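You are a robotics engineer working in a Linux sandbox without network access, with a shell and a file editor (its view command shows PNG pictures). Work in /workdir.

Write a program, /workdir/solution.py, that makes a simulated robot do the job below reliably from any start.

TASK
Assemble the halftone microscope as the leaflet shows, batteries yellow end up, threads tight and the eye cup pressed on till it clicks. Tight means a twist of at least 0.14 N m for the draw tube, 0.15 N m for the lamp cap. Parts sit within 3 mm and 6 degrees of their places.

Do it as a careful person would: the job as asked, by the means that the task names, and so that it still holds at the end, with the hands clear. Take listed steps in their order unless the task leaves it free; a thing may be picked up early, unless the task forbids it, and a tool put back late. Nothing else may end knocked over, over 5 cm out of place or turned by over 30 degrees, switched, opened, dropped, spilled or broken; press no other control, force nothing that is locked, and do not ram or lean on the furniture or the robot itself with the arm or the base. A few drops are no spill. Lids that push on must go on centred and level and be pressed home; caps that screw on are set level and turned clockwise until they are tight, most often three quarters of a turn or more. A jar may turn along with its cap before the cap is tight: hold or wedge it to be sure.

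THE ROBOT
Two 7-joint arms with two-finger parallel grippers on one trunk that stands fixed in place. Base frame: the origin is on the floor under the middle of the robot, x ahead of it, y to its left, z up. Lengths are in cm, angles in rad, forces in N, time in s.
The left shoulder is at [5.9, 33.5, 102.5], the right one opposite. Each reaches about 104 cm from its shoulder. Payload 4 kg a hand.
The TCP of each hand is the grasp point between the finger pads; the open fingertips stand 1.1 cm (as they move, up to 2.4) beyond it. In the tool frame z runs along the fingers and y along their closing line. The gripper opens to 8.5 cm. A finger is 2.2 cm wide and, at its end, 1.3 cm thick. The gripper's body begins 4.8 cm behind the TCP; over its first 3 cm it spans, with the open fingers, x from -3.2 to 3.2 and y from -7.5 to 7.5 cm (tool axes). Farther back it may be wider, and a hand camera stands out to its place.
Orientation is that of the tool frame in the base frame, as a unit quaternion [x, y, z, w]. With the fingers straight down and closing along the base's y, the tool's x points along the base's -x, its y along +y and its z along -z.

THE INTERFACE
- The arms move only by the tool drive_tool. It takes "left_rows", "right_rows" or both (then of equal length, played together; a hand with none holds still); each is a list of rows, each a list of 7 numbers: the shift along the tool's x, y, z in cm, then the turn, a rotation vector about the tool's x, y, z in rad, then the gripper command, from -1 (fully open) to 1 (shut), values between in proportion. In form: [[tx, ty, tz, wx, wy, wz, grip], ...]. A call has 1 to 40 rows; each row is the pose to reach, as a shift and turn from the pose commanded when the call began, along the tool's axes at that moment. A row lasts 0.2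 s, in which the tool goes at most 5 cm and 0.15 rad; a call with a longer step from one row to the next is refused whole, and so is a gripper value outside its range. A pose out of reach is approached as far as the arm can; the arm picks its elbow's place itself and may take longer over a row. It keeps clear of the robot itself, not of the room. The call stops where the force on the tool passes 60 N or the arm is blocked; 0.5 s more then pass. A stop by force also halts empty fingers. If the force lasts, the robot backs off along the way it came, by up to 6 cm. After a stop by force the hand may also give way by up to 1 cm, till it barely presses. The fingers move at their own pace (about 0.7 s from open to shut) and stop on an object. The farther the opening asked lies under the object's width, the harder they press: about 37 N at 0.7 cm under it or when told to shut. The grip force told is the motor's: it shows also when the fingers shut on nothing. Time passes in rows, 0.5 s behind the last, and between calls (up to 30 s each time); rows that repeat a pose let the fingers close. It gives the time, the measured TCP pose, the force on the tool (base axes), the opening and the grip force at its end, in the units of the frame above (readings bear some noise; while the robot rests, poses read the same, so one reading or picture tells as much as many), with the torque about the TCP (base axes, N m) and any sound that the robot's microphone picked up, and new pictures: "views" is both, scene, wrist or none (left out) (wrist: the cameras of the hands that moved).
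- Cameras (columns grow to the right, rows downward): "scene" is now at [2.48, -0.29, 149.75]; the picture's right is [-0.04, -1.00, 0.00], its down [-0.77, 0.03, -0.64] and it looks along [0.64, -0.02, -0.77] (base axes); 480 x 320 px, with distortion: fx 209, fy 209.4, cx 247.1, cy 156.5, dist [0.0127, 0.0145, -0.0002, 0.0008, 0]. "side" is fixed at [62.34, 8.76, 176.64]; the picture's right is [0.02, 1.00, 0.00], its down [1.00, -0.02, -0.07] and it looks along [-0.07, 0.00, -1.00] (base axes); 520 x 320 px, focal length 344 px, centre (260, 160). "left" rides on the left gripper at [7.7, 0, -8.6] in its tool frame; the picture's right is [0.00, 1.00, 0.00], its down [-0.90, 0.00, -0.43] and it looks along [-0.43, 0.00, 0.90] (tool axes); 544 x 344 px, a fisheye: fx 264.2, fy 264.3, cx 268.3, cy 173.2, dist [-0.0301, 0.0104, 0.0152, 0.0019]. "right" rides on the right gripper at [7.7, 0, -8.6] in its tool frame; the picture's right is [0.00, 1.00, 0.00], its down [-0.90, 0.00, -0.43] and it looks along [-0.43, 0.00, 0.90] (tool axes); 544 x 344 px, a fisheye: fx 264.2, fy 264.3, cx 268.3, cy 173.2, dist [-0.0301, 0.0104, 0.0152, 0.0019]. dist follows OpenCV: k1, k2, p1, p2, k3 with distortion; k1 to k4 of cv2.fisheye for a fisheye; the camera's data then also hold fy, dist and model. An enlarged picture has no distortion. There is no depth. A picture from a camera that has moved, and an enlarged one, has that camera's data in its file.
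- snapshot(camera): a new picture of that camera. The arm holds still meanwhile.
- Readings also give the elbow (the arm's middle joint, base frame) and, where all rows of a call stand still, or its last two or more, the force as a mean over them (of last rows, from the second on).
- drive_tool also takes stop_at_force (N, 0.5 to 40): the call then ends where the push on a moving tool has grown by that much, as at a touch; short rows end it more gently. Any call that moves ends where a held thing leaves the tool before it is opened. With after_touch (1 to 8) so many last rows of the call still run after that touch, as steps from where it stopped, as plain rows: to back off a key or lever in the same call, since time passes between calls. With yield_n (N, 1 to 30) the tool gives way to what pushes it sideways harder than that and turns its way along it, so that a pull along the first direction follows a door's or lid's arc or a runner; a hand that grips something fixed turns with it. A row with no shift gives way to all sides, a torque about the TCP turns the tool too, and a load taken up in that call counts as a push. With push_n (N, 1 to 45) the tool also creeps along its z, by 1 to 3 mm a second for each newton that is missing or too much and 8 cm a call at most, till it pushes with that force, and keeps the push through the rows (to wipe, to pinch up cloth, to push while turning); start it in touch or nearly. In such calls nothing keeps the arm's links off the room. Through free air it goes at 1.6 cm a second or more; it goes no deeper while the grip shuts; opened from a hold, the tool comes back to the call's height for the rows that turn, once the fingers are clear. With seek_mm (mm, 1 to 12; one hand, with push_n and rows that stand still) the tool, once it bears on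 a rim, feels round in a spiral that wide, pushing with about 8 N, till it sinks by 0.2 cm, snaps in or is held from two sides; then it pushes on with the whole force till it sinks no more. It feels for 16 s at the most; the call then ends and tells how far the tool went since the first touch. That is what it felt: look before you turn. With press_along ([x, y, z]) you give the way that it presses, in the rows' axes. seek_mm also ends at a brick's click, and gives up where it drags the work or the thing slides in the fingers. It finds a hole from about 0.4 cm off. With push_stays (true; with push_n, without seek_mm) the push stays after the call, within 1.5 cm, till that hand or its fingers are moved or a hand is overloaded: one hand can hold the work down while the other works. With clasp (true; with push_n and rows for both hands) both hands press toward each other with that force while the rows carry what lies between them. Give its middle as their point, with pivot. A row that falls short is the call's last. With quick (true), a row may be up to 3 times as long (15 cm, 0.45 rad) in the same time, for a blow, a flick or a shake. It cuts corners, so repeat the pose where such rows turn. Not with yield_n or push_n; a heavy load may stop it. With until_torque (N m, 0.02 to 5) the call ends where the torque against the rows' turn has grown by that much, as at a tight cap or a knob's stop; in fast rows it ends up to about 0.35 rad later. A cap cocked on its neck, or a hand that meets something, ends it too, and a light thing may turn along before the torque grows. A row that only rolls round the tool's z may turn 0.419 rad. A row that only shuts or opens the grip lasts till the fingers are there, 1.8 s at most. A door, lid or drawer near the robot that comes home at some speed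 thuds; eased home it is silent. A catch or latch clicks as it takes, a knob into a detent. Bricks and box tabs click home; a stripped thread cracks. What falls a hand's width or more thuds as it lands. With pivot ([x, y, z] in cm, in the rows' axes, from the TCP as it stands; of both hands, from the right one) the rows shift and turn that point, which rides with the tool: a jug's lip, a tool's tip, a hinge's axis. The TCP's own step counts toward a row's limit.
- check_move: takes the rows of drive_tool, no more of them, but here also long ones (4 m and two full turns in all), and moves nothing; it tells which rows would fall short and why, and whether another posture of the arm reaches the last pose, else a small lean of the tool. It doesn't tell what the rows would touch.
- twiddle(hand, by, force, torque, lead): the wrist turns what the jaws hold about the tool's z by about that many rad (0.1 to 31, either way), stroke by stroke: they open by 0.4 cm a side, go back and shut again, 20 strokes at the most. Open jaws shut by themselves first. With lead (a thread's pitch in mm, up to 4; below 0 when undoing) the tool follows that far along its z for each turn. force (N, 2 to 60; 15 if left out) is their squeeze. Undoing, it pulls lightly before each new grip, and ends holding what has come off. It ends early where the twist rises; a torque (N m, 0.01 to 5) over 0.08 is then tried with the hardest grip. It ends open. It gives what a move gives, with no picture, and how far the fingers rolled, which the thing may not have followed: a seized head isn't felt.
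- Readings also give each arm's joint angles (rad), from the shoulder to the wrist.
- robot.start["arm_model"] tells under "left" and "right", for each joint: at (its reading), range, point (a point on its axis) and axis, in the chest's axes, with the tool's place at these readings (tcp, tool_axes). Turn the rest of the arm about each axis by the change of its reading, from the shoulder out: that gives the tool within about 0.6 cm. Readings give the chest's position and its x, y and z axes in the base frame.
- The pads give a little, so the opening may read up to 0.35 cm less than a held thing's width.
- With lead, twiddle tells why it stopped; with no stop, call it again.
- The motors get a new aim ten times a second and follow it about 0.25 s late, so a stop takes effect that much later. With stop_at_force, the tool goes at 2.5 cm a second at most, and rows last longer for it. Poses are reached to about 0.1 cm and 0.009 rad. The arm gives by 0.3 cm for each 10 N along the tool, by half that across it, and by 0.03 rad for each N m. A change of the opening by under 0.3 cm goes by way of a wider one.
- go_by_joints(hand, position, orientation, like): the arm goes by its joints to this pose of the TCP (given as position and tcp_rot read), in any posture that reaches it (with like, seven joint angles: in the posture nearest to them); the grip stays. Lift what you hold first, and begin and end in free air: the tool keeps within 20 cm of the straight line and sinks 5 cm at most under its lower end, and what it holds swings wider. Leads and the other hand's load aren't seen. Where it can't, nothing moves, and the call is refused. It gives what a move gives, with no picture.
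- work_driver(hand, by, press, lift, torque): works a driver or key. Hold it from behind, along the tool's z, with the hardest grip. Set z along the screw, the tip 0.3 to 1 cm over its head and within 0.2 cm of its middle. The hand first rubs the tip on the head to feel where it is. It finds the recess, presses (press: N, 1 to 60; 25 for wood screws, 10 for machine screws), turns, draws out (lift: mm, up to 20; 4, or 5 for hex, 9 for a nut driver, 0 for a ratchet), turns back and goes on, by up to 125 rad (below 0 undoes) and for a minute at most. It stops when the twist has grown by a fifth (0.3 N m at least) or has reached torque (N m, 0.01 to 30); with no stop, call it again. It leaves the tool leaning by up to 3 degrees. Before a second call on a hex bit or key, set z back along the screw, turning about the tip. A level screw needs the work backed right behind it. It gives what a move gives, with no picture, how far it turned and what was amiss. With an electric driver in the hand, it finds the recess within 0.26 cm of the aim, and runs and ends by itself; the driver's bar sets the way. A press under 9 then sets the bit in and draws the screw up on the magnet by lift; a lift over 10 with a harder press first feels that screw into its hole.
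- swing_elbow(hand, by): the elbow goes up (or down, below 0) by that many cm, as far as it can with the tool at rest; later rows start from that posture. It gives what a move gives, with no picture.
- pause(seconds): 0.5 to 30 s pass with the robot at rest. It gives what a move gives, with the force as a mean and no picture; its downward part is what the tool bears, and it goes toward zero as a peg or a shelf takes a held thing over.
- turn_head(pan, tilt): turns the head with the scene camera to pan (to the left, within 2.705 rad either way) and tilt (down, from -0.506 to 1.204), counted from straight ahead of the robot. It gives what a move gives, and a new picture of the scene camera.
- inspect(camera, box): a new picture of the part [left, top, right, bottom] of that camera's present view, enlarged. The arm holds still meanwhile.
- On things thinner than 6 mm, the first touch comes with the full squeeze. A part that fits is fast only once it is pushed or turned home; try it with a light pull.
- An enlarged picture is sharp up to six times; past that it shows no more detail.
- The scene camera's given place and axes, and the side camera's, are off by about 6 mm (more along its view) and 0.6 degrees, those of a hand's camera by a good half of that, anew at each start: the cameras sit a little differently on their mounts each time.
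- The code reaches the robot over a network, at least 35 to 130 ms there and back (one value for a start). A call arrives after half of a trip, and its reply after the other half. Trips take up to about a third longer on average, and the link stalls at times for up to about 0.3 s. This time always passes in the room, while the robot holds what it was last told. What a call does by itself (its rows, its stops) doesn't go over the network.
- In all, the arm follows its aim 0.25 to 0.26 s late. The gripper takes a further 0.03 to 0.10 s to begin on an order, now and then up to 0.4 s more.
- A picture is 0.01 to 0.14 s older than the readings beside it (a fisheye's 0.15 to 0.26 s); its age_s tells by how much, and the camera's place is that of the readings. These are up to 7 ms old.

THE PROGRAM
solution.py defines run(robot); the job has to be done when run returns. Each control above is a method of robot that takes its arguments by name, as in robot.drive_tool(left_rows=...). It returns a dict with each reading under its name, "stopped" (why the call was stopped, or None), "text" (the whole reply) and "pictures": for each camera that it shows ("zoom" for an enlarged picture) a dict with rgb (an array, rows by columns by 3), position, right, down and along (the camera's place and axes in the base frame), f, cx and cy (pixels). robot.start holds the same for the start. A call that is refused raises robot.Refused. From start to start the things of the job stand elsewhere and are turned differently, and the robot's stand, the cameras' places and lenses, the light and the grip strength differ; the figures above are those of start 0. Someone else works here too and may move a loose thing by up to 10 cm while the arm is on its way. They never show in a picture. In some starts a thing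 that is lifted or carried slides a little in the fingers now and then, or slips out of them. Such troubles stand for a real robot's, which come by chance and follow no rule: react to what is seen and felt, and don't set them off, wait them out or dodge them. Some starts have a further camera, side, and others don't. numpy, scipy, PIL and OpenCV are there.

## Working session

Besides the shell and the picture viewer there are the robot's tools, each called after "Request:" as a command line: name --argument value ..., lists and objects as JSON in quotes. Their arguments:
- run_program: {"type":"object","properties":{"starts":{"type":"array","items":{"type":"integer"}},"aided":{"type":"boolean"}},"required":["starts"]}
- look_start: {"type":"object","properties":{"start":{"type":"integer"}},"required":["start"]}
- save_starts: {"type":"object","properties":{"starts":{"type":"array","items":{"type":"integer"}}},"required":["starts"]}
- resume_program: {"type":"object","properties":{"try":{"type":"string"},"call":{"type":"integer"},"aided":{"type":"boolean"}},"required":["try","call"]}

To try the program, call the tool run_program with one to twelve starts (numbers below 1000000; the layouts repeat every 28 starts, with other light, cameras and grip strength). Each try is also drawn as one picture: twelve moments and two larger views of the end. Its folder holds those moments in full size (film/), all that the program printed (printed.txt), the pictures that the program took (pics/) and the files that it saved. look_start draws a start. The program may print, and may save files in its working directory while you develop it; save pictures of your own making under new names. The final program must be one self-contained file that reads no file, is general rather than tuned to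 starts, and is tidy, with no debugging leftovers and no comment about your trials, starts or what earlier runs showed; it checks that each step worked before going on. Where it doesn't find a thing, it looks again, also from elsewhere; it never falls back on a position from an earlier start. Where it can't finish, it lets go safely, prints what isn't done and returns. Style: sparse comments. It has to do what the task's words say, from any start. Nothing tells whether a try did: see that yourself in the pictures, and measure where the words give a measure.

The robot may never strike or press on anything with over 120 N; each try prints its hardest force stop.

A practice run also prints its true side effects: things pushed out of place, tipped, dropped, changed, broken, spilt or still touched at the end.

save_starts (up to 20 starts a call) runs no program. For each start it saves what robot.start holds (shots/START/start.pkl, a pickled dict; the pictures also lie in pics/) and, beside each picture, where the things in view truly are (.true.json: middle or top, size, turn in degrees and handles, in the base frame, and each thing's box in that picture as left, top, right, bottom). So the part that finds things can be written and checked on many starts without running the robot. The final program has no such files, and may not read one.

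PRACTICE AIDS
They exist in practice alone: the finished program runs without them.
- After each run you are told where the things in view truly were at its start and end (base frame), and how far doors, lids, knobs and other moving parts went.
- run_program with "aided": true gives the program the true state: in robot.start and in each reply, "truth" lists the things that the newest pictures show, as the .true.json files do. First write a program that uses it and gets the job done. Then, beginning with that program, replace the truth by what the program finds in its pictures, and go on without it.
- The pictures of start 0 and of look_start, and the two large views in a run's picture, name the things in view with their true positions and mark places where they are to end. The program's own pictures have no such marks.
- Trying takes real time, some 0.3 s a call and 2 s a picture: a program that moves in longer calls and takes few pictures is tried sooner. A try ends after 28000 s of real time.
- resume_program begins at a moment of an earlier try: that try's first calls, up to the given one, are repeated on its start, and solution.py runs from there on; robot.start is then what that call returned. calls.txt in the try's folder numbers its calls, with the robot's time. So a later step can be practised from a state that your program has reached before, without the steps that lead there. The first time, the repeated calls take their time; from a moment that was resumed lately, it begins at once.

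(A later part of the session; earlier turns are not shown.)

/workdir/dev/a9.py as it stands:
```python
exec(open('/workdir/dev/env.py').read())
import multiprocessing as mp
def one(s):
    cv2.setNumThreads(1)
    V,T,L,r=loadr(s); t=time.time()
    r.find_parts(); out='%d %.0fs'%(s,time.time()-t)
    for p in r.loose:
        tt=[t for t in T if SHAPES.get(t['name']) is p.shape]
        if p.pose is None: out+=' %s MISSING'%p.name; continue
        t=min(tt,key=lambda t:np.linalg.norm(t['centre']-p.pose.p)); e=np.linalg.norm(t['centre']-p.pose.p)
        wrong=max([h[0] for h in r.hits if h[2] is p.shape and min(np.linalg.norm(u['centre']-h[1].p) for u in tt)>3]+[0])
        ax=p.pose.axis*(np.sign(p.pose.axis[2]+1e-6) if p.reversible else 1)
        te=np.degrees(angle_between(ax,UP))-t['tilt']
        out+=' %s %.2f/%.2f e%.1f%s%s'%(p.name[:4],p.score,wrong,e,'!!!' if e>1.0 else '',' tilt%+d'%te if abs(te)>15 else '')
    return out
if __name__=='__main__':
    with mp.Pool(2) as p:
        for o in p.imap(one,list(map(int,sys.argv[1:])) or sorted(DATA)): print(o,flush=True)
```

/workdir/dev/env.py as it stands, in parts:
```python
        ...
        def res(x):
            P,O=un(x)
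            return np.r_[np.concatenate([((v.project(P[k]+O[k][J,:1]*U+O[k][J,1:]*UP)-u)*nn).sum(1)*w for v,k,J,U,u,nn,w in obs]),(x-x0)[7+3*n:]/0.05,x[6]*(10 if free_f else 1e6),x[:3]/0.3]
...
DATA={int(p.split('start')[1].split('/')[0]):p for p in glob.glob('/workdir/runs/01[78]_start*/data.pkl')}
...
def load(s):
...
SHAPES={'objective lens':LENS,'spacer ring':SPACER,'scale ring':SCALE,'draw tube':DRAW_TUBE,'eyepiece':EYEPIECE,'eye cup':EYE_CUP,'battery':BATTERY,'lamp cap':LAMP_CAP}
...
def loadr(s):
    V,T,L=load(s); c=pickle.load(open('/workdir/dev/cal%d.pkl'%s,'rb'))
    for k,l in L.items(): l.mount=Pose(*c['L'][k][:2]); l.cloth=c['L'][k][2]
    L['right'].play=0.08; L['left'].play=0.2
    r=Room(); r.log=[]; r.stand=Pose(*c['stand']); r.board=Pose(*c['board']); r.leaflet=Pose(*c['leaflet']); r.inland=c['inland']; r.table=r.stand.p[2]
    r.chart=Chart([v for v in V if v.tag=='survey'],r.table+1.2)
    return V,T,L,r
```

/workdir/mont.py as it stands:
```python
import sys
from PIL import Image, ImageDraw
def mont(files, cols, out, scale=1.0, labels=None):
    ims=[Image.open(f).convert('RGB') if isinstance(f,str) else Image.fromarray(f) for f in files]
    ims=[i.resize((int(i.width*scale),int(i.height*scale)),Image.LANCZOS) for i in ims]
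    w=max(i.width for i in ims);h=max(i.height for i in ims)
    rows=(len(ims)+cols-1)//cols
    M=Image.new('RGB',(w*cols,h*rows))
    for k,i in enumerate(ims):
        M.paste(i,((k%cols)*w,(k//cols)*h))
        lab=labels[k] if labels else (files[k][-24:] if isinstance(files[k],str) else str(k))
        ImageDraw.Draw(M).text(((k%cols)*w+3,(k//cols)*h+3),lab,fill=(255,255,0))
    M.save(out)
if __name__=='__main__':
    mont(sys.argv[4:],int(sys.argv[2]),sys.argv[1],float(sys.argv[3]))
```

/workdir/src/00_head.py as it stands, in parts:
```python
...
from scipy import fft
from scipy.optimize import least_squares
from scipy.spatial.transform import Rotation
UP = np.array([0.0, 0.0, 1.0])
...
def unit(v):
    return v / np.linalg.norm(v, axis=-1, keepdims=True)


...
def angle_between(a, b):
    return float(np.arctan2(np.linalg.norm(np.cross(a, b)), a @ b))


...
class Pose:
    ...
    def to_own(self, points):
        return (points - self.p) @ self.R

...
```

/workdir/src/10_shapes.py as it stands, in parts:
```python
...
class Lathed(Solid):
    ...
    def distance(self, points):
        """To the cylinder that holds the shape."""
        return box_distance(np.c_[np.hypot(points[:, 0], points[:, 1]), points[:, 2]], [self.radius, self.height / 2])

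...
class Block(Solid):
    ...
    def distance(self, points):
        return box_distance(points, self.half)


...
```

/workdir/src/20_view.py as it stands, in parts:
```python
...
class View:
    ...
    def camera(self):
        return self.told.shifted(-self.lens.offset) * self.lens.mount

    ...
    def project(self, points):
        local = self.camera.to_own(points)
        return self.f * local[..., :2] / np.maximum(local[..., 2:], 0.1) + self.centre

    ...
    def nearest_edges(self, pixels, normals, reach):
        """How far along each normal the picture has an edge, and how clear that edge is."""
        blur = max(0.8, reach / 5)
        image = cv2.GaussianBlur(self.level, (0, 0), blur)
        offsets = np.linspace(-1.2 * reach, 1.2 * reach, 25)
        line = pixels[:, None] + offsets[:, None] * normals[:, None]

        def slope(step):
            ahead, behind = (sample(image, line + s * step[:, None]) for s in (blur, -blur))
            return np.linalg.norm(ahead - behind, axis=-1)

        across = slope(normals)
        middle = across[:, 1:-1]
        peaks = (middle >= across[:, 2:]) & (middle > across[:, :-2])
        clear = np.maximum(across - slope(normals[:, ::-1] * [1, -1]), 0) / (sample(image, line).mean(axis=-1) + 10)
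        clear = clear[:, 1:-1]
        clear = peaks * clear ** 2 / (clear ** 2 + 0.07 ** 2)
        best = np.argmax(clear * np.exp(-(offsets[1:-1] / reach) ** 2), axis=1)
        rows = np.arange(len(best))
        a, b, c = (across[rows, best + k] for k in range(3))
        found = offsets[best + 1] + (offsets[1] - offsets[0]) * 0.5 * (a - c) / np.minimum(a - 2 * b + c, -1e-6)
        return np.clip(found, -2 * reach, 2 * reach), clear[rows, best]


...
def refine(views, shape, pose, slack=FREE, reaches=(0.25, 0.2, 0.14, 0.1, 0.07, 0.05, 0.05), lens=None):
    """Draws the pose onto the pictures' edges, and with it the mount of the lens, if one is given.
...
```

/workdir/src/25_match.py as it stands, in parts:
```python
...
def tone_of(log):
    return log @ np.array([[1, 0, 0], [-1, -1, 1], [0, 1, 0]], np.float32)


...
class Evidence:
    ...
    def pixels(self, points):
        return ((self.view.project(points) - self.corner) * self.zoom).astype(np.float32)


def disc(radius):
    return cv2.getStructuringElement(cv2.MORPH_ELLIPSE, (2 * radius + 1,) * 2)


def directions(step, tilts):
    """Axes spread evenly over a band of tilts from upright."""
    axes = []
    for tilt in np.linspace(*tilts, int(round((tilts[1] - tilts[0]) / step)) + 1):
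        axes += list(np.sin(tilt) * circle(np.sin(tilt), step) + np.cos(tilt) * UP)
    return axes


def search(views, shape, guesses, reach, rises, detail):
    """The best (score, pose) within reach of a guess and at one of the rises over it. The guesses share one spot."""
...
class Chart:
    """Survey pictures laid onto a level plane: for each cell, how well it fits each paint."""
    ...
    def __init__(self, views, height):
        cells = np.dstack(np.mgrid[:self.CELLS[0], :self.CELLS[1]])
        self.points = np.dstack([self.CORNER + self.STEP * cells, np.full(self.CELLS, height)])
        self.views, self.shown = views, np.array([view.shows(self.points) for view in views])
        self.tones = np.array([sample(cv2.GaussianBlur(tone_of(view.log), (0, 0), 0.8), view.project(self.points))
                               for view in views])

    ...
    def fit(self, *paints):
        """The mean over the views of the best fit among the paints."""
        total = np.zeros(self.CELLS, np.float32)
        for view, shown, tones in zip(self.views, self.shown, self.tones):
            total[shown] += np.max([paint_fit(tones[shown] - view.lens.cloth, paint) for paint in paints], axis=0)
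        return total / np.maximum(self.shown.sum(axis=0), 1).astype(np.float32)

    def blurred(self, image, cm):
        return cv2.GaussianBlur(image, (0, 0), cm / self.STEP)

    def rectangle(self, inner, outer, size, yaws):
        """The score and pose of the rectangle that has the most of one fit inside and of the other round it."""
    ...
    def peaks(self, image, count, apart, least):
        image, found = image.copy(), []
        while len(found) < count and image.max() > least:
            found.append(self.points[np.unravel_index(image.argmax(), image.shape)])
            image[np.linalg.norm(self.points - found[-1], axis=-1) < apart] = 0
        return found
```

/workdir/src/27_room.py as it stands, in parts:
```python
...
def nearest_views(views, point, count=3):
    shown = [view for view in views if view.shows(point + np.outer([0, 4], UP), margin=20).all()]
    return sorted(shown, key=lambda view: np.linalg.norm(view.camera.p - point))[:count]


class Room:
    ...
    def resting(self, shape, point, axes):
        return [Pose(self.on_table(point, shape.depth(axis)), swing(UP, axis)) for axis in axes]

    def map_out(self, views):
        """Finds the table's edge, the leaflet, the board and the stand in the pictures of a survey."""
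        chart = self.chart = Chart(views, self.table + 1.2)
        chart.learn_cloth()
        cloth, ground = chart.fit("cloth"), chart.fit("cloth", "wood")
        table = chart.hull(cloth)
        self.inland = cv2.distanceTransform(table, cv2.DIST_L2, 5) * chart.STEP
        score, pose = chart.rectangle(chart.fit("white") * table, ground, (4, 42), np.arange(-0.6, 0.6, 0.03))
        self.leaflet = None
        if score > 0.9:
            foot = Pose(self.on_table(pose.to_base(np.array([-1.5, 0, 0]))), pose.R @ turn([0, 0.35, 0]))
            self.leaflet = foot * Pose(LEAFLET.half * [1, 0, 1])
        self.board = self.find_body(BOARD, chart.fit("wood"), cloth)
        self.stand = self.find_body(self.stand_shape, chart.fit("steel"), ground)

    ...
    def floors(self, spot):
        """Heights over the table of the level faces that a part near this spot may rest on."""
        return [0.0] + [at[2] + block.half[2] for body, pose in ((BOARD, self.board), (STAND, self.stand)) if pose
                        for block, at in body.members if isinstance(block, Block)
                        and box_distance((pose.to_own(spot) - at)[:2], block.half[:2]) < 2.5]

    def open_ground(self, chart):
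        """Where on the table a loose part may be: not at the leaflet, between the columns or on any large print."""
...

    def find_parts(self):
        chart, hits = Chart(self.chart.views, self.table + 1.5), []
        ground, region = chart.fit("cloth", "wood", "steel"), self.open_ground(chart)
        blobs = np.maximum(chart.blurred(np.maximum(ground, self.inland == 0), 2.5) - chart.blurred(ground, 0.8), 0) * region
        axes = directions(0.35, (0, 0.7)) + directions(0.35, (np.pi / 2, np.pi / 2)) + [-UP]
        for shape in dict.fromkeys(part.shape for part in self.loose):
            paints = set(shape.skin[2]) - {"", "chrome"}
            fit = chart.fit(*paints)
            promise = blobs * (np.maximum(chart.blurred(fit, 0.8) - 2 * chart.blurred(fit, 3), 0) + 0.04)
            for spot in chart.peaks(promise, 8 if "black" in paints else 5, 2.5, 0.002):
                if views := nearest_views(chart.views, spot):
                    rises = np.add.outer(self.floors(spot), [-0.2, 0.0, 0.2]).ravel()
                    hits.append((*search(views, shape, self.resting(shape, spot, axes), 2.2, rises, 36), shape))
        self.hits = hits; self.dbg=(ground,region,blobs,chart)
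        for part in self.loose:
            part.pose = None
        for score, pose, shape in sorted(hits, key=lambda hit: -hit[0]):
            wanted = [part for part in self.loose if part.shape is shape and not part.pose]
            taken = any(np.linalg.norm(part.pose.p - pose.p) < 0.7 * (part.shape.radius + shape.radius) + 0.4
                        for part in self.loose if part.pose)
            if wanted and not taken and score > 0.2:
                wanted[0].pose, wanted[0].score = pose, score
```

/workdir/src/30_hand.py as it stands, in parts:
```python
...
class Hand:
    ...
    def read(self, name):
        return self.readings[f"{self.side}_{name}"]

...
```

View /workdir/v/a.png

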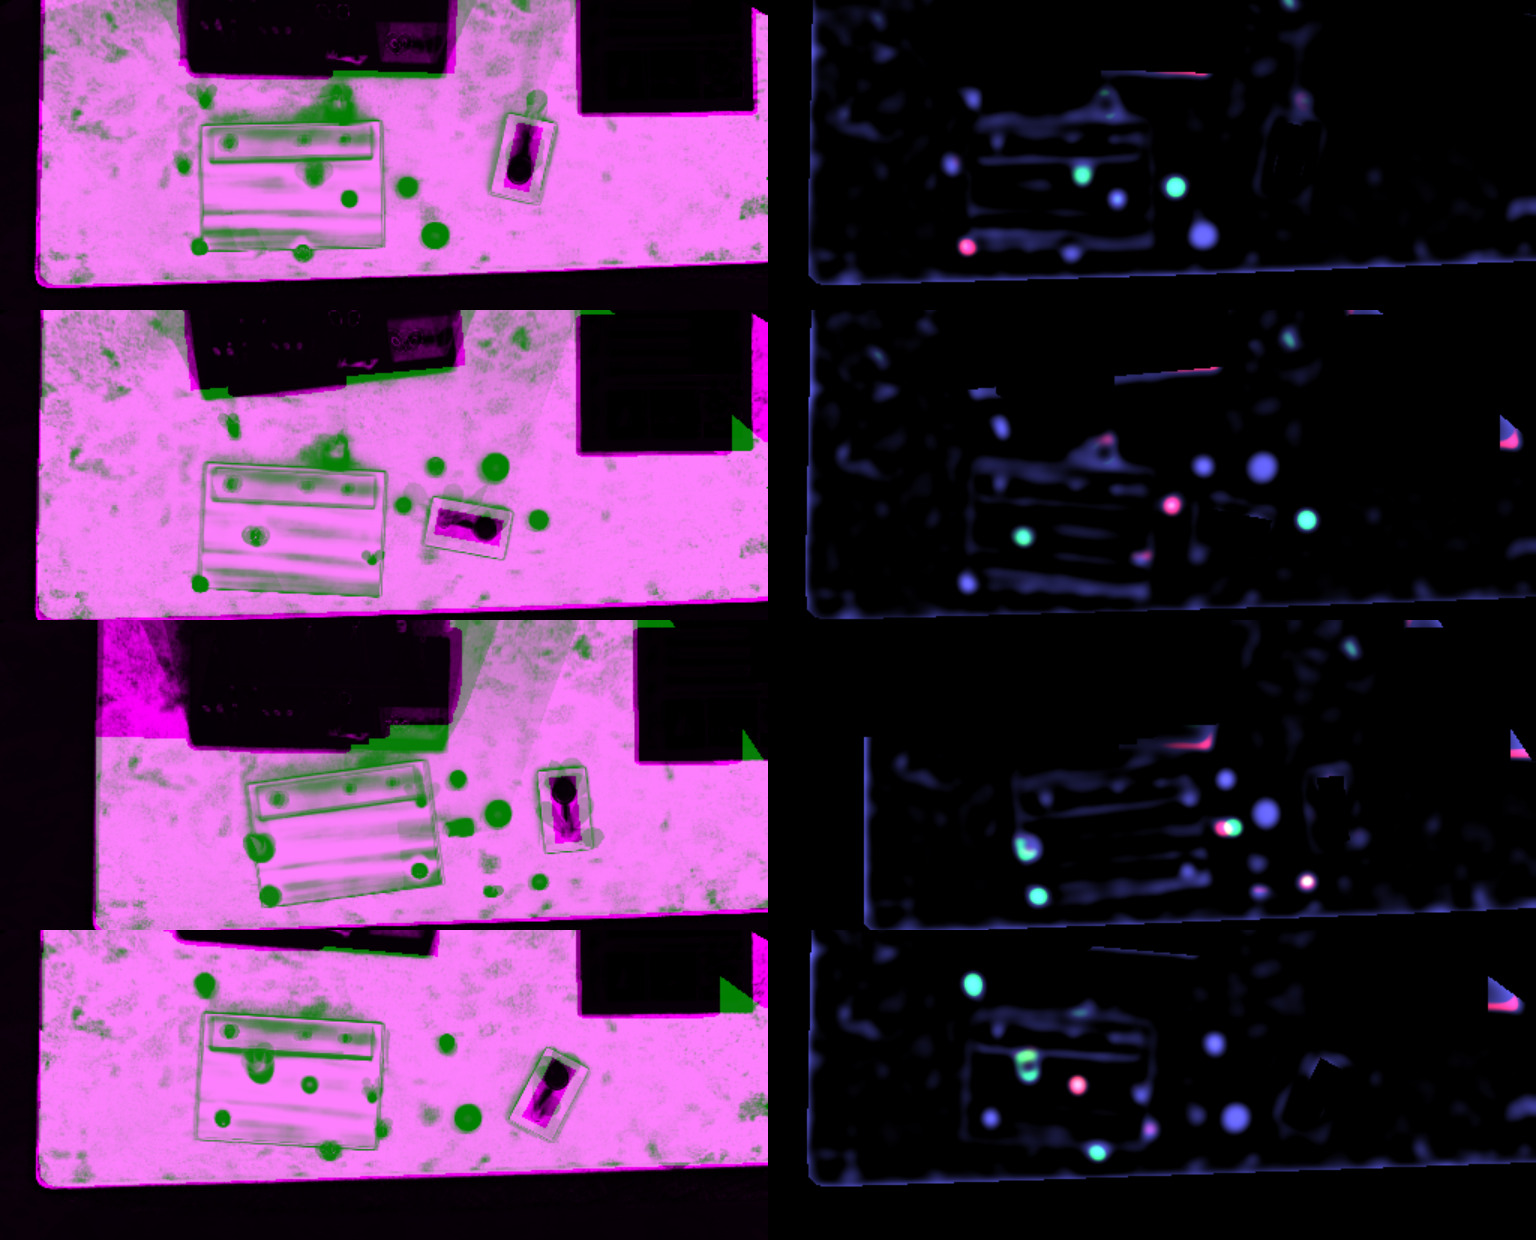

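```bash
cd /workdir && python3 - <<'E'
s=open('/workdir/src/25_match.py').read()
s=s.replace('''    def blurred(self, image, cm):''','''    def detail(self):
        """High where edges run in all directions, as they do round a small part."""
        total = np.zeros((*self.CELLS, 3), np.float32)
        for shown, tones in zip(self.shown, self.tones):
            dx, dy = (cv2.Sobel(tones, cv2.CV_32F, *order, scale=1 / 8) for order in ((1, 0), (0, 1)))
            moments = np.dstack([(a * b).sum(axis=2) for a, b in ((dx, dx), (dy, dy), (dx, dy))])
            total += shown[..., None] * moments / (moments[..., :1] + moments[..., 1:2] + 0.05 ** 2)
        xx, yy, xy = cv2.split(self.blurred(total / np.maximum(self.shown.sum(axis=0), 1)[..., None], 1.2))
        return (xx + yy) / 2 - np.hypot((xx - yy) / 2, xy)

    def blurred(self, image, cm):''')
s=s.replace("cv2.GaussianBlur(tone_of(view.log), (0, 0), 0.8), view.project(self.points))","cv2.GaussianBlur(tone_of(view.log), (0, 0), 1.0), view.project(self.points))")
s=s.replace('''        image, found = image.copy(), []
        while len(found) < count and image.max() > least:
            found.append(self.points[np.unravel_index(image.argmax(), image.shape)])
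            image[np.linalg.norm(self.points - found[-1], axis=-1) < apart] = 0
        return found''','''        """The cells of the highest peaks."""
        cells = np.argwhere((image == cv2.dilate(image, disc(int(apart / self.STEP)))) & (image > least))
        return sorted(map(tuple, cells), key=lambda cell: -image[cell])[:count]''')
open('/workdir/src/25_match.py','w').write(s)
s=open('/workdir/src/00_head.py').read()
s=s.replace("import least_squares","import least_squares, linear_sum_assignment")
open('/workdir/src/00_head.py','w').write(s)
s=open('/workdir/src/27_room.py').read()
s=s.replace('''        score, pose = chart.rectangle(chart.fit("white") * table, ground, (4, 42), np.arange(-0.6, 0.6, 0.03))''','''        white = chart.fit("white")
        score, pose = chart.rectangle(white * table, (1 - white) * table * chart.shown.any(axis=0), (2, 42),
                                      np.arange(-0.6, 0.6, 0.02))
        self.log.append(score)''').replace("np.array([-1.5, 0, 0])","np.array([-1.0, 0, 0])")
a=s.index('    def find_parts(')
s=s[:a]+'''    def find_parts(self):
        """Matches the loose parts with the likely spots of the survey."""
        chart = Chart(self.chart.views, self.table + 1.8)
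        cells = chart.peaks(chart.detail() * self.open_ground(chart), 32, 1.5, 0.02)
        self.spots, self.cells = [{} for _ in cells], [chart.points[c] for c in cells]
        axes = directions(0.35, (0, 0.7)) + directions(0.35, (np.pi / 2, np.pi / 2)) + [-UP]
        for shape in dict.fromkeys(part.shape for part in self.loose):
            paints = set(shape.skin[2]) - {"", "chrome"}
            promise = chart.blurred(chart.fit(*paints), 1.2)
            for cell, spot in sorted(zip(cells, self.spots), key=lambda pair: -promise[pair[0]])[:14 if "black" in paints else 6]:
                point = chart.points[cell]
                if views := nearest_views(chart.views, point):
                    rises = np.add.outer(self.floors(point), [-0.2, 0.0, 0.2]).ravel()
                    spot[shape] = search(views, shape, self.resting(shape, point, axes), 2.2, rises, 36)
        self.dbg = chart.detail(), self.open_ground(chart)
        self.assign()

    def assign(self):
        """Shares the spots out among the loose parts. Spots that show the same thing count as one."""
        things = []
        for spot in sorted(filter(None, self.spots), key=lambda spot: -best_hit(spot)[0]):
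            same = next((thing for thing in things if np.linalg.norm((best_hit(thing)[1].p - best_hit(spot)[1].p)[:2]) < 1.9), None)
            if same is None:
                things.append(dict(spot))
            else:
                same.update({shape: hit for shape, hit in spot.items() if hit[0] > same.get(shape, [0])[0]})
        self.spots = things
        scores = np.array([[thing.get(part.shape, [0])[0] for thing in things] for part in self.loose])
        for part in self.loose:
            part.pose = None
        for k, j in zip(*linear_sum_assignment(np.maximum(scores - 0.2, 0), maximize=True)):
            if scores[k, j] > 0.2:
                self.loose[k].score, self.loose[k].pose = things[j][self.loose[k].shape]


def best_hit(spot):
    return max(spot.values(), key=lambda hit: hit[0])


'''
open('/workdir/src/27_room.py','w').write(s)
s=open('/workdir/dev/a9.py').read()
s=s.replace("wrong=max([h[0] for h in r.hits if h[2] is p.shape and min(np.linalg.norm(u['centre']-h[1].p) for u in tt)>3]+[0])","wrong=max([h[0] for h in [q[p.shape] for q in r.spots if p.shape in q] if min(np.linalg.norm(u['centre']-h[1].p) for u in tt)>3]+[0])")
s=s.replace("    return out","""    out+='\\n      rank '+str(sorted((int(np.argmin(d)),round(min(d),1)) for d in [[float(np.linalg.norm((c-t['centre'])[:2])) for c in r.cells] for t in T if t['name'] in SHAPES]))+str(len(r.cells))
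    return out""")
open('/workdir/dev/a9.py','w').write(s)
E
OMP_NUM_THREADS=1 python3 dev/a9.py
```

```text
0 21s obje 0.56/0.27 e0.1 spac 0.72/0.34 e0.3 scal 0.79/0.21 e0.2 draw 0.47/0.46 e0.8 tilt-16 eyep 0.60/0.39 e0.3 eye  0.83/0.25 e0.1 firs 0.51/0.18 e0.3 seco 0.49/0.18 e0.3 lamp 0.58/0.49 e0.1
      rank [(0, 0.2), (1, 0.9), (2, 1.6), (4, 0.2), (5, 0.5), (6, 0.2), (10, 0.2), (12, 0.7), (18, 1.1)]32
1 19s obje 0.54/0.30 e0.2 spac 0.75/0.48 e0.1 scal 0.67/0.22 e0.3 draw 0.59/0.30 e0.4 eyep 0.45/0.40 e0.2 eye  0.83/0.15 e0.2 firs 0.52/0.18 e0.2 seco 0.38/0.18 e0.1 lamp 0.57/0.38 e0.1
      rank [(0, 0.6), (1, 0.2), (2, 0.4), (4, 0.6), (5, 1.3), (6, 0.4), (7, 0.1), (8, 1.3), (9, 0.5)]32
2 14s obje 0.61/0.28 e0.1 tilt+20 spac 0.84/0.41 e0.2 scal 0.82/0.33 e0.2 draw 0.49/0.43 e0.5 tilt-16 eyep 0.67/0.42 e0.2 eye  0.83/0.25 e0.2 firs 0.49/0.17 e0.2 seco 0.36/0.17 e0.2 lamp 0.53/0.49 e0.1
      rank [(0, 0.1), (1, 0.3), (2, 0.4), (3, 0.5), (4, 0.5), (6, 0.2), (7, 0.8), (14, 1.1), (17, 0.9)]32
3 14s obje 0.67/0.21 e0.1 spac 0.83/0.42 e0.2 scal 0.79/0.18 e0.2 draw 0.58/0.42 e0.2 eyep 0.34/0.43 e0.1 eye  0.80/0.18 e0.2 firs 0.47/0.20 e0.3 seco 0.46/0.20 e0.1 lamp 0.58/0.43 e0.3
      rank [(0, 1.1), (1, 0.9), (3, 0.2), (4, 0.3), (5, 0.4), (7, 0.5), (8, 2.2), (12, 0.8), (15, 1.0)]32
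5 15s obje 0.68/0.18 e0.7 tilt+20 spac 0.87/0.47 e0.2 scal 0.69/0.17 e0.2 draw 0.49/0.49 e53.3!!! eyep 0.38/0.43 e12.8!!! tilt+40 eye  0.73/0.18 e0.7 firs 0.38/0.21 e0.7 seco 0.37/0.21 e0.2 lamp 0.62/0.43 e0.2
      rank [(0, 0.5), (1, 1.1), (3, 0.1), (4, 0.5), (5, 0.7), (6, 0.4), (10, 0.7), (13, 0.5), (16, 0.8)]32
7 15s obje 0.65/0.21 e0.2 spac 0.79/0.33 e0.2 scal 0.83/0.35 e0.2 draw 0.57/0.42 e0.2 eyep 0.62/0.43 e0.2 eye  0.74/0.20 e0.2 tilt-17 firs 0.35/0.17 e0.2 seco 0.34/0.17 e0.3 lamp 0.59/0.47 e0.5 tilt+20
      rank [(0, 0.6), (1, 1.6), (4, 0.2), (5, 0.5), (6, 0.0), (7, 0.6), (8, 0.4), (9, 0.4), (17, 0.6)]32
8 16s obje 0.69/0.27 e0.2 spac 0.71/0.43 e0.3 scal 0.79/0.22 e0.2 draw 0.60/0.45 e0.3 eyep 0.31/0.45 e54.5!!! eye  0.83/0.15 e0.1 firs 0.51/0.17 e0.1 seco 0.43/0.17 e0.1 lamp 0.64/0.41 e0.3
      rank [(0, 0.1), (1, 0.5), (2, 0.8), (4, 0.6), (5, 0.3), (6, 2.0), (7, 0.1), (14, 0.4), (16, 0.7)]32
9 15s obje 0.54/0.28 e0.1 spac 0.84/0.48 e0.1 scal 0.66/0.33 e0.2 draw 0.69/0.47 e0.1 eyep 0.53/0.54 e0.7 tilt+20 eye  0.83/0.19 e0.3 firs 0.53/0.19 e0.1 seco 0.51/0.19 e0.1 lamp 0.64/0.62 e0.3 tilt+20
      rank [(0, 0.5), (1, 0.7), (4, 0.5), (5, 0.8), (7, 1.3), (8, 0.2), (9, 0.6), (12, 1.5), (18, 0.7)]32
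11 15s obje 0.67/0.18 e0.2 spac 0.84/0.37 e0.1 scal 0.86/0.18 e0.2 draw 0.57/0.40 e0.2 eyep 0.48/0.48 e0.3 eye  0.82/0.16 e0.1 firs 0.50/0.21 e0.2 seco 0.48/0.21 e0.2 lamp 0.73/0.51 e0.1
      rank [(0, 0.8), (1, 0.7), (2, 0.4), (3, 0.2), (4, 0.1), (6, 1.2), (7, 0.3), (8, 1.4), (9, 0.8)]32
13 15s obje 0.63/0.30 e0.1 spac 0.84/0.61 e0.1 scal 0.69/0.17 e0.1 draw 0.64/0.37 e0.3 eyep 0.36/0.48 e15.2!!! eye  0.79/0.23 e0.1 firs 0.48/0.19 e0.3 seco 0.39/0.19 e0.2 lamp 0.51/0.68 e0.2 tilt+20
      rank [(0, 0.7), (1, 0.7), (2, 0.4), (3, 0.8), (7, 0.8), (8, 1.5), (9, 2.1), (10, 0.7), (19, 2.1)]32
14 14s obje 0.56/0.21 e0.2 tilt+20 spac 0.89/0.36 e0.4 tilt+20 scal 0.67/0.32 e0.2 draw 0.58/0.41 e0.1 eyep 0.42/0.51 e44.6!!! eye  0.84/0.15 e0.1 firs 0.55/0.16 e0.3 tilt+180 seco 0.38/0.16 e0.3 lamp 0.57/0.48 e0.7 tilt+20
      rank [(0, 0.3), (1, 0.4), (2, 0.7), (3, 0.3), (4, 0.6), (7, 2.6), (8, 2.2), (9, 0.4), (16, 0.7)]32
15 13s obje 0.58/0.28 e0.2 tilt+20 spac 0.84/0.44 e0.1 scal 0.71/0.23 e0.0 draw 0.56/0.56 e36.6!!! tilt+20 eyep 0.63/0.45 e0.2 eye  0.82/0.23 e0.2 firs 0.48/0.26 e0.1 seco 0.41/0.26 e0.3 lamp 0.73/0.50 e0.2
      rank [(0, 0.3), (1, 0.2), (2, 0.4), (4, 0.3), (5, 0.3), (7, 0.4), (8, 0.2), (10, 0.4), (11, 0.9)]32
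16 18s obje 0.64/0.29 e0.1 spac 0.83/0.35 e0.2 scal 0.90/0.24 e0.2 draw 0.48/0.36 e0.6 tilt-16 eyep 0.48/0.46 e0.1 eye  0.73/0.16 e0.1 firs 0.51/0.18 e0.0 seco 0.48/0.18 e0.3 lamp 0.66/0.43 e0.1
      rank [(0, 0.3), (1, 0.7), (3, 1.5), (4, 0.3), (5, 0.3), (7, 0.5), (9, 1.8), (10, 0.2), (11, 1.2)]32
18 14s obje 0.65/0.29 e0.0 spac 0.81/0.41 e0.0 scal 0.73/0.22 e0.1 draw 0.57/0.51 e0.1 eyep 0.55/0.41 e0.6 tilt+20 eye  0.83/0.19 e0.2 firs 0.41/0.22 e0.3 tilt+180 seco 0.33/0.22 e0.3 lamp 0.55/0.47 e0.2
      rank [(0, 0.3), (1, 0.2), (2, 0.5), (5, 0.3), (6, 0.6), (7, 0.3), (9, 0.4), (10, 1.4), (16, 2.4)]32
19 14s obje 0.70/0.19 e0.2 spac 0.80/0.46 e0.2 scal 0.77/0.22 e0.1 draw 0.55/0.38 e0.1 eyep 0.52/0.40 e0.1 eye  0.84/0.17 e0.1 firs 0.50/0.19 e0.1 tilt+180 seco 0.45/0.19 e0.1 lamp 0.57/0.60 e0.2
      rank [(0, 2.0), (1, 0.4), (2, 0.3), (3, 0.3), (4, 0.3), (6, 0.4), (7, 2.0), (8, 0.5), (15, 0.4)]32
32 19s obje 0.63/0.29 e0.2 spac 0.77/0.44 e0.2 scal 0.70/0.24 e0.2 draw 0.45/0.45 e22.5!!! eyep 0.49/0.47 e0.1 eye  0.74/0.17 e0.5 tilt-23 firs 0.51/0.19 e0.7 tilt+20 seco 0.44/0.19 e0.2 lamp 0.49/0.49 e35.5!!!
      rank [(0, 0.7), (2, 0.9), (3, 0.7), (3, 4.7), (4, 0.2), (5, 0.5), (6, 0.8), (10, 0.6), (15, 0.3)]32
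```

```bash
cd /workdir && python3 - <<'E'
s=open('/workdir/src/27_room.py').read()
s=s.replace('''                if views := nearest_views(chart.views, point):''','''                if views := nearest_views([view for view in chart.views if not self.screened(point, view.camera.p)], point):''')
s=s.replace("axes = directions(0.35, (0, 0.7)) + directions(0.35, (np.pi / 2, np.pi / 2)) + [-UP]","axes = directions(0.3, (0, 0.6)) + directions(0.2, (np.pi / 2, np.pi / 2)) + [-UP]")
s=s.replace('''    def find_parts(self):''','''    def screened(self, point, eye):
        """Whether the stand is in the way of a look at the point."""
        line = point + np.arange(1.5, 20)[:, None] * unit(eye - point)
        return bool(self.stand) and self.stand_shape.distance(self.stand.to_own(line)).min() < 0.8

    def find_parts(self):''')
open('/workdir/src/27_room.py','w').write(s)
s=open('/workdir/src/20_view.py').read()
s=s.replace('''        blur = max(0.8, reach / 5)
        image = cv2.GaussianBlur(self.level, (0, 0), blur)
''','''        blur = max(0.8, reach / 5)
        low = np.maximum(pixels.min(axis=0) - 3 * reach - 4, 0).astype(int)
        high = (pixels.max(axis=0) + 3 * reach + 4).astype(int)
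        image = cv2.GaussianBlur(self.level[low[1]:high[1], low[0]:high[0]], (0, 0), blur)
''').replace("line = pixels[:, None] + offsets","line = pixels[:, None] - low + offsets")
open('/workdir/src/20_view.py','w').write(s)
E
cat > dev/a14.py <<'E'
exec(open('/workdir/dev/env.py').read())
import multiprocessing as mp
F=pickle.load(open('/workdir/dev/fits2.pkl','rb'))
def one(s):
    cv2.setNumThreads(1); out=[]
    V,T,L,r=loadr(s); L['left'].mount=Pose(*F[s]['lmount']); L['left'].play=0.1; L['right'].play=0.05
    rng=np.random.default_rng(s)
    for t in F[s]['things']:
        w=[v for v in V if v.tag.endswith(t['name']) and np.linalg.norm(v.P-t['true'])<0.5]
        sh=SHAPES[t['name']]; res={}; t0=time.time()
        spot=t['true']+np.r_[rng.normal(0,0.4,2),0]
        for n,o in SHAPES.items():
            if o is sh or ('black' in o.skin[2] and 'black' in sh.skin[2]):
                rises=np.add.outer(r.floors(spot),[-0.2,-0.1,0,0.1,0.2]).ravel()
                sc,po=search(w,o,r.resting(o,spot,directions(0.25,(0,np.pi))),2.0,rises,48)
                po,met=refine(w,o,po)
                sc2,_=search(w,o,[po],0.1,[0],70)
                res[n]=(sc,sc2,met,po)
        sc,sc2,met,po=res[t['name']]; ax=t['R'][:,2]
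        ang=angle_between(po.axis,ax); ang=min(ang,np.pi-ang) if sh in (LENS,SPACER,SCALE) else ang
        oth=[v[:3] for k,v in res.items() if k!=t['name']]
        out.append((t['name'],s,t['side'],round(np.degrees(t['tilt'])),sc,sc2,met,np.linalg.norm(po.p-t['true']),np.degrees(ang),np.max(oth,0) if oth else np.zeros(3),time.time()-t0))
    return out
if __name__=='__main__':
    with mp.Pool(2) as p: R=sum(p.map(one,list(map(int,sys.argv[1:])) or sorted(DATA)),[])
    pickle.dump(R,open('/tmp/a14.pkl','wb'))
    for n in SHAPES:
        A=[x for x in R if x[0]==n]; M=np.array([x[4:9] for x in A]); print(n,'min',M.min(0),'med',np.median(M,0),'max',M.max(0),'t %.1f'%np.mean([x[-1] for x in A]))
        for x in A:
            if x[7]>0.25 or x[8]>5 or x[5]<x[9][1]+0.12: print('     ',x[1:4],np.array(x[4:9]),x[9])
E
OMP_NUM_THREADS=1 python3 dev/a14.py;  OMP_NUM_THREADS=1 python3 dev/a9.py 5 8 13 14 15 32
```

```text
objective lens min [0.465 0.492 0.508 0.012 0.01 ] med [0.679 0.699 0.706 0.067 0.14 ] max [0.719 0.753 0.84  0.211 1.15 ] t 1.5
spacer ring min [0.612 0.601 0.534 0.025 1.035] med [0.746 0.703 0.67  0.061 1.454] max [0.789 0.746 0.741 0.139 3.897] t 1.1
scale ring min [0.718 0.682 0.575 0.011 0.024] med [0.781 0.8   0.743 0.071 0.109] max [0.806 0.818 0.911 0.148 0.3  ] t 1.3
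draw tube min [0.455 0.479 0.332 0.01  0.174] med [0.598 0.597 0.588 0.103 0.826] max [ 0.653  0.644  0.692  0.42  12.561] t 2.9
      (0, 'left', 16) [0.455 0.479 0.589 0.042 0.372] [0.348 0.38  0.374]
      (5, 'left', 0) [0.521 0.532 0.549 0.128 0.743] [0.431 0.422 0.332]
      (15, 'left', 0) [ 0.541  0.54   0.332  0.42  12.561] [0.445 0.434 0.369]
eyepiece min [0.405 0.473 0.378 0.029 0.101] med [0.532 0.57  0.621 0.068 0.354] max [0.618 0.63  0.752 0.17  4.083] t 3.0
      (13, 'left', 90) [0.425 0.482 0.626 0.063 1.158] [0.361 0.365 0.257]
eye cup min [0.646 0.682 0.442 0.014 0.367] med [0.809 0.808 0.66  0.08  0.72 ] max [  0.83    0.833   0.758   0.242 174.675] t 1.0
      (3, 'right', 18) [  0.741   0.74    0.442   0.111 173.825] [0. 0. 0.]
      (16, 'right', 16) [  0.724   0.721   0.461   0.141 174.675] [0. 0. 0.]
battery min [0.422 0.514 0.61  0.018 0.006] med [0.599 0.668 0.757 0.066 0.062] max [0.69  0.723 0.834 0.218 3.028] t 1.1
lamp cap min [0.493 0.465 0.457 0.037 0.204] med [0.56  0.551 0.564 0.074 1.166] max [0.624 0.639 0.688 0.299 2.02 ] t 2.9
      (8, 'left', 0) [0.62  0.598 0.505 0.299 0.938] [0.367 0.392 0.43 ]
      (19, 'left', 0) [0.59  0.597 0.492 0.254 1.113] [0.381 0.35  0.285]
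      (32, 'right', 22) [0.504 0.47  0.624 0.098 0.273] [0.413 0.403 0.212]
5 18s obje 0.70/0.18 e0.7 tilt+17 spac 0.87/0.40 e0.1 tilt+17 scal 0.71/0.17 e0.5 tilt+34 draw 0.45/0.42 e1.0 eyep 0.37/0.44 e1.1!!! eye  0.72/0.13 e0.7 firs 0.38/0.21 e0.7 seco 0.37/0.21 e0.2 lamp 0.62/0.43 e0.2
      rank [(0, 0.5), (1, 1.1), (3, 0.1), (4, 0.5), (5, 0.7), (6, 0.4), (10, 0.7), (13, 0.5), (16, 0.8)]32
8 21s obje 0.69/0.27 e0.2 spac 0.71/0.42 e0.3 scal 0.79/0.23 e0.2 draw 0.60/0.45 e0.3 eyep 0.31/0.45 e54.5!!! eye  0.83/0.16 e0.1 firs 0.51/0.17 e0.1 seco 0.43/0.17 e0.1 lamp 0.64/0.41 e0.3
      rank [(0, 0.1), (1, 0.5), (2, 0.8), (4, 0.6), (5, 0.3), (6, 2.0), (7, 0.1), (14, 0.4), (16, 0.7)]32
13 16s obje 0.64/0.30 e0.1 tilt+17 spac 0.84/0.42 e0.1 scal 0.69/0.18 e0.1 draw 0.64/0.34 e0.3 eyep 0.36/0.48 e15.2!!! eye  0.79/0.19 e0.1 firs 0.48/0.17 e0.3 seco 0.39/0.17 e0.2 lamp 0.51/0.67 e0.5 tilt+34
      rank [(0, 0.7), (1, 0.7), (2, 0.4), (3, 0.8), (7, 0.8), (8, 1.5), (9, 2.1), (10, 0.7), (19, 2.1)]32
14 17s obje 0.57/0.24 e0.2 tilt+17 spac 0.89/0.36 e0.4 tilt+17 scal 0.67/0.33 e0.2 draw 0.58/0.41 e0.1 eyep 0.42/0.51 e44.6!!! eye  0.84/0.15 e0.1 firs 0.55/0.17 e0.3 tilt+180 seco 0.38/0.17 e0.3 lamp 0.57/0.48 e0.6 tilt+17
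      rank [(0, 0.3), (1, 0.4), (2, 0.7), (3, 0.3), (4, 0.6), (7, 2.6), (8, 2.2), (9, 0.4), (16, 0.7)]32
15 15s obje 0.59/0.28 e0.1 tilt+17 spac 0.84/0.33 e0.1 scal 0.71/0.22 e0.0 draw 0.44/0.32 e0.1 eyep 0.64/0.45 e0.5 tilt+17 eye  0.82/0.24 e0.2 firs 0.48/0.26 e0.1 seco 0.41/0.26 e0.3 lamp 0.73/0.47 e0.2
      rank [(0, 0.3), (1, 0.2), (2, 0.4), (4, 0.3), (5, 0.3), (7, 0.4), (8, 0.2), (10, 0.4), (11, 0.9)]32
32 16s obje 0.63/0.30 e0.2 spac 0.77/0.34 e0.2 scal 0.70/0.24 e0.5 tilt+17 draw 0.59/0.40 e0.2 eyep 0.49/0.48 e0.1 eye  0.74/0.18 e0.5 tilt-23 firs 0.50/0.19 e0.1 seco 0.44/0.19 e0.2 lamp 0.35/0.49 e32.2!!!
      rank [(0, 0.7), (2, 0.9), (3, 0.7), (3, 4.7), (4, 0.2), (5, 0.5), (6, 0.8), (10, 0.6), (15, 0.3)]32
```

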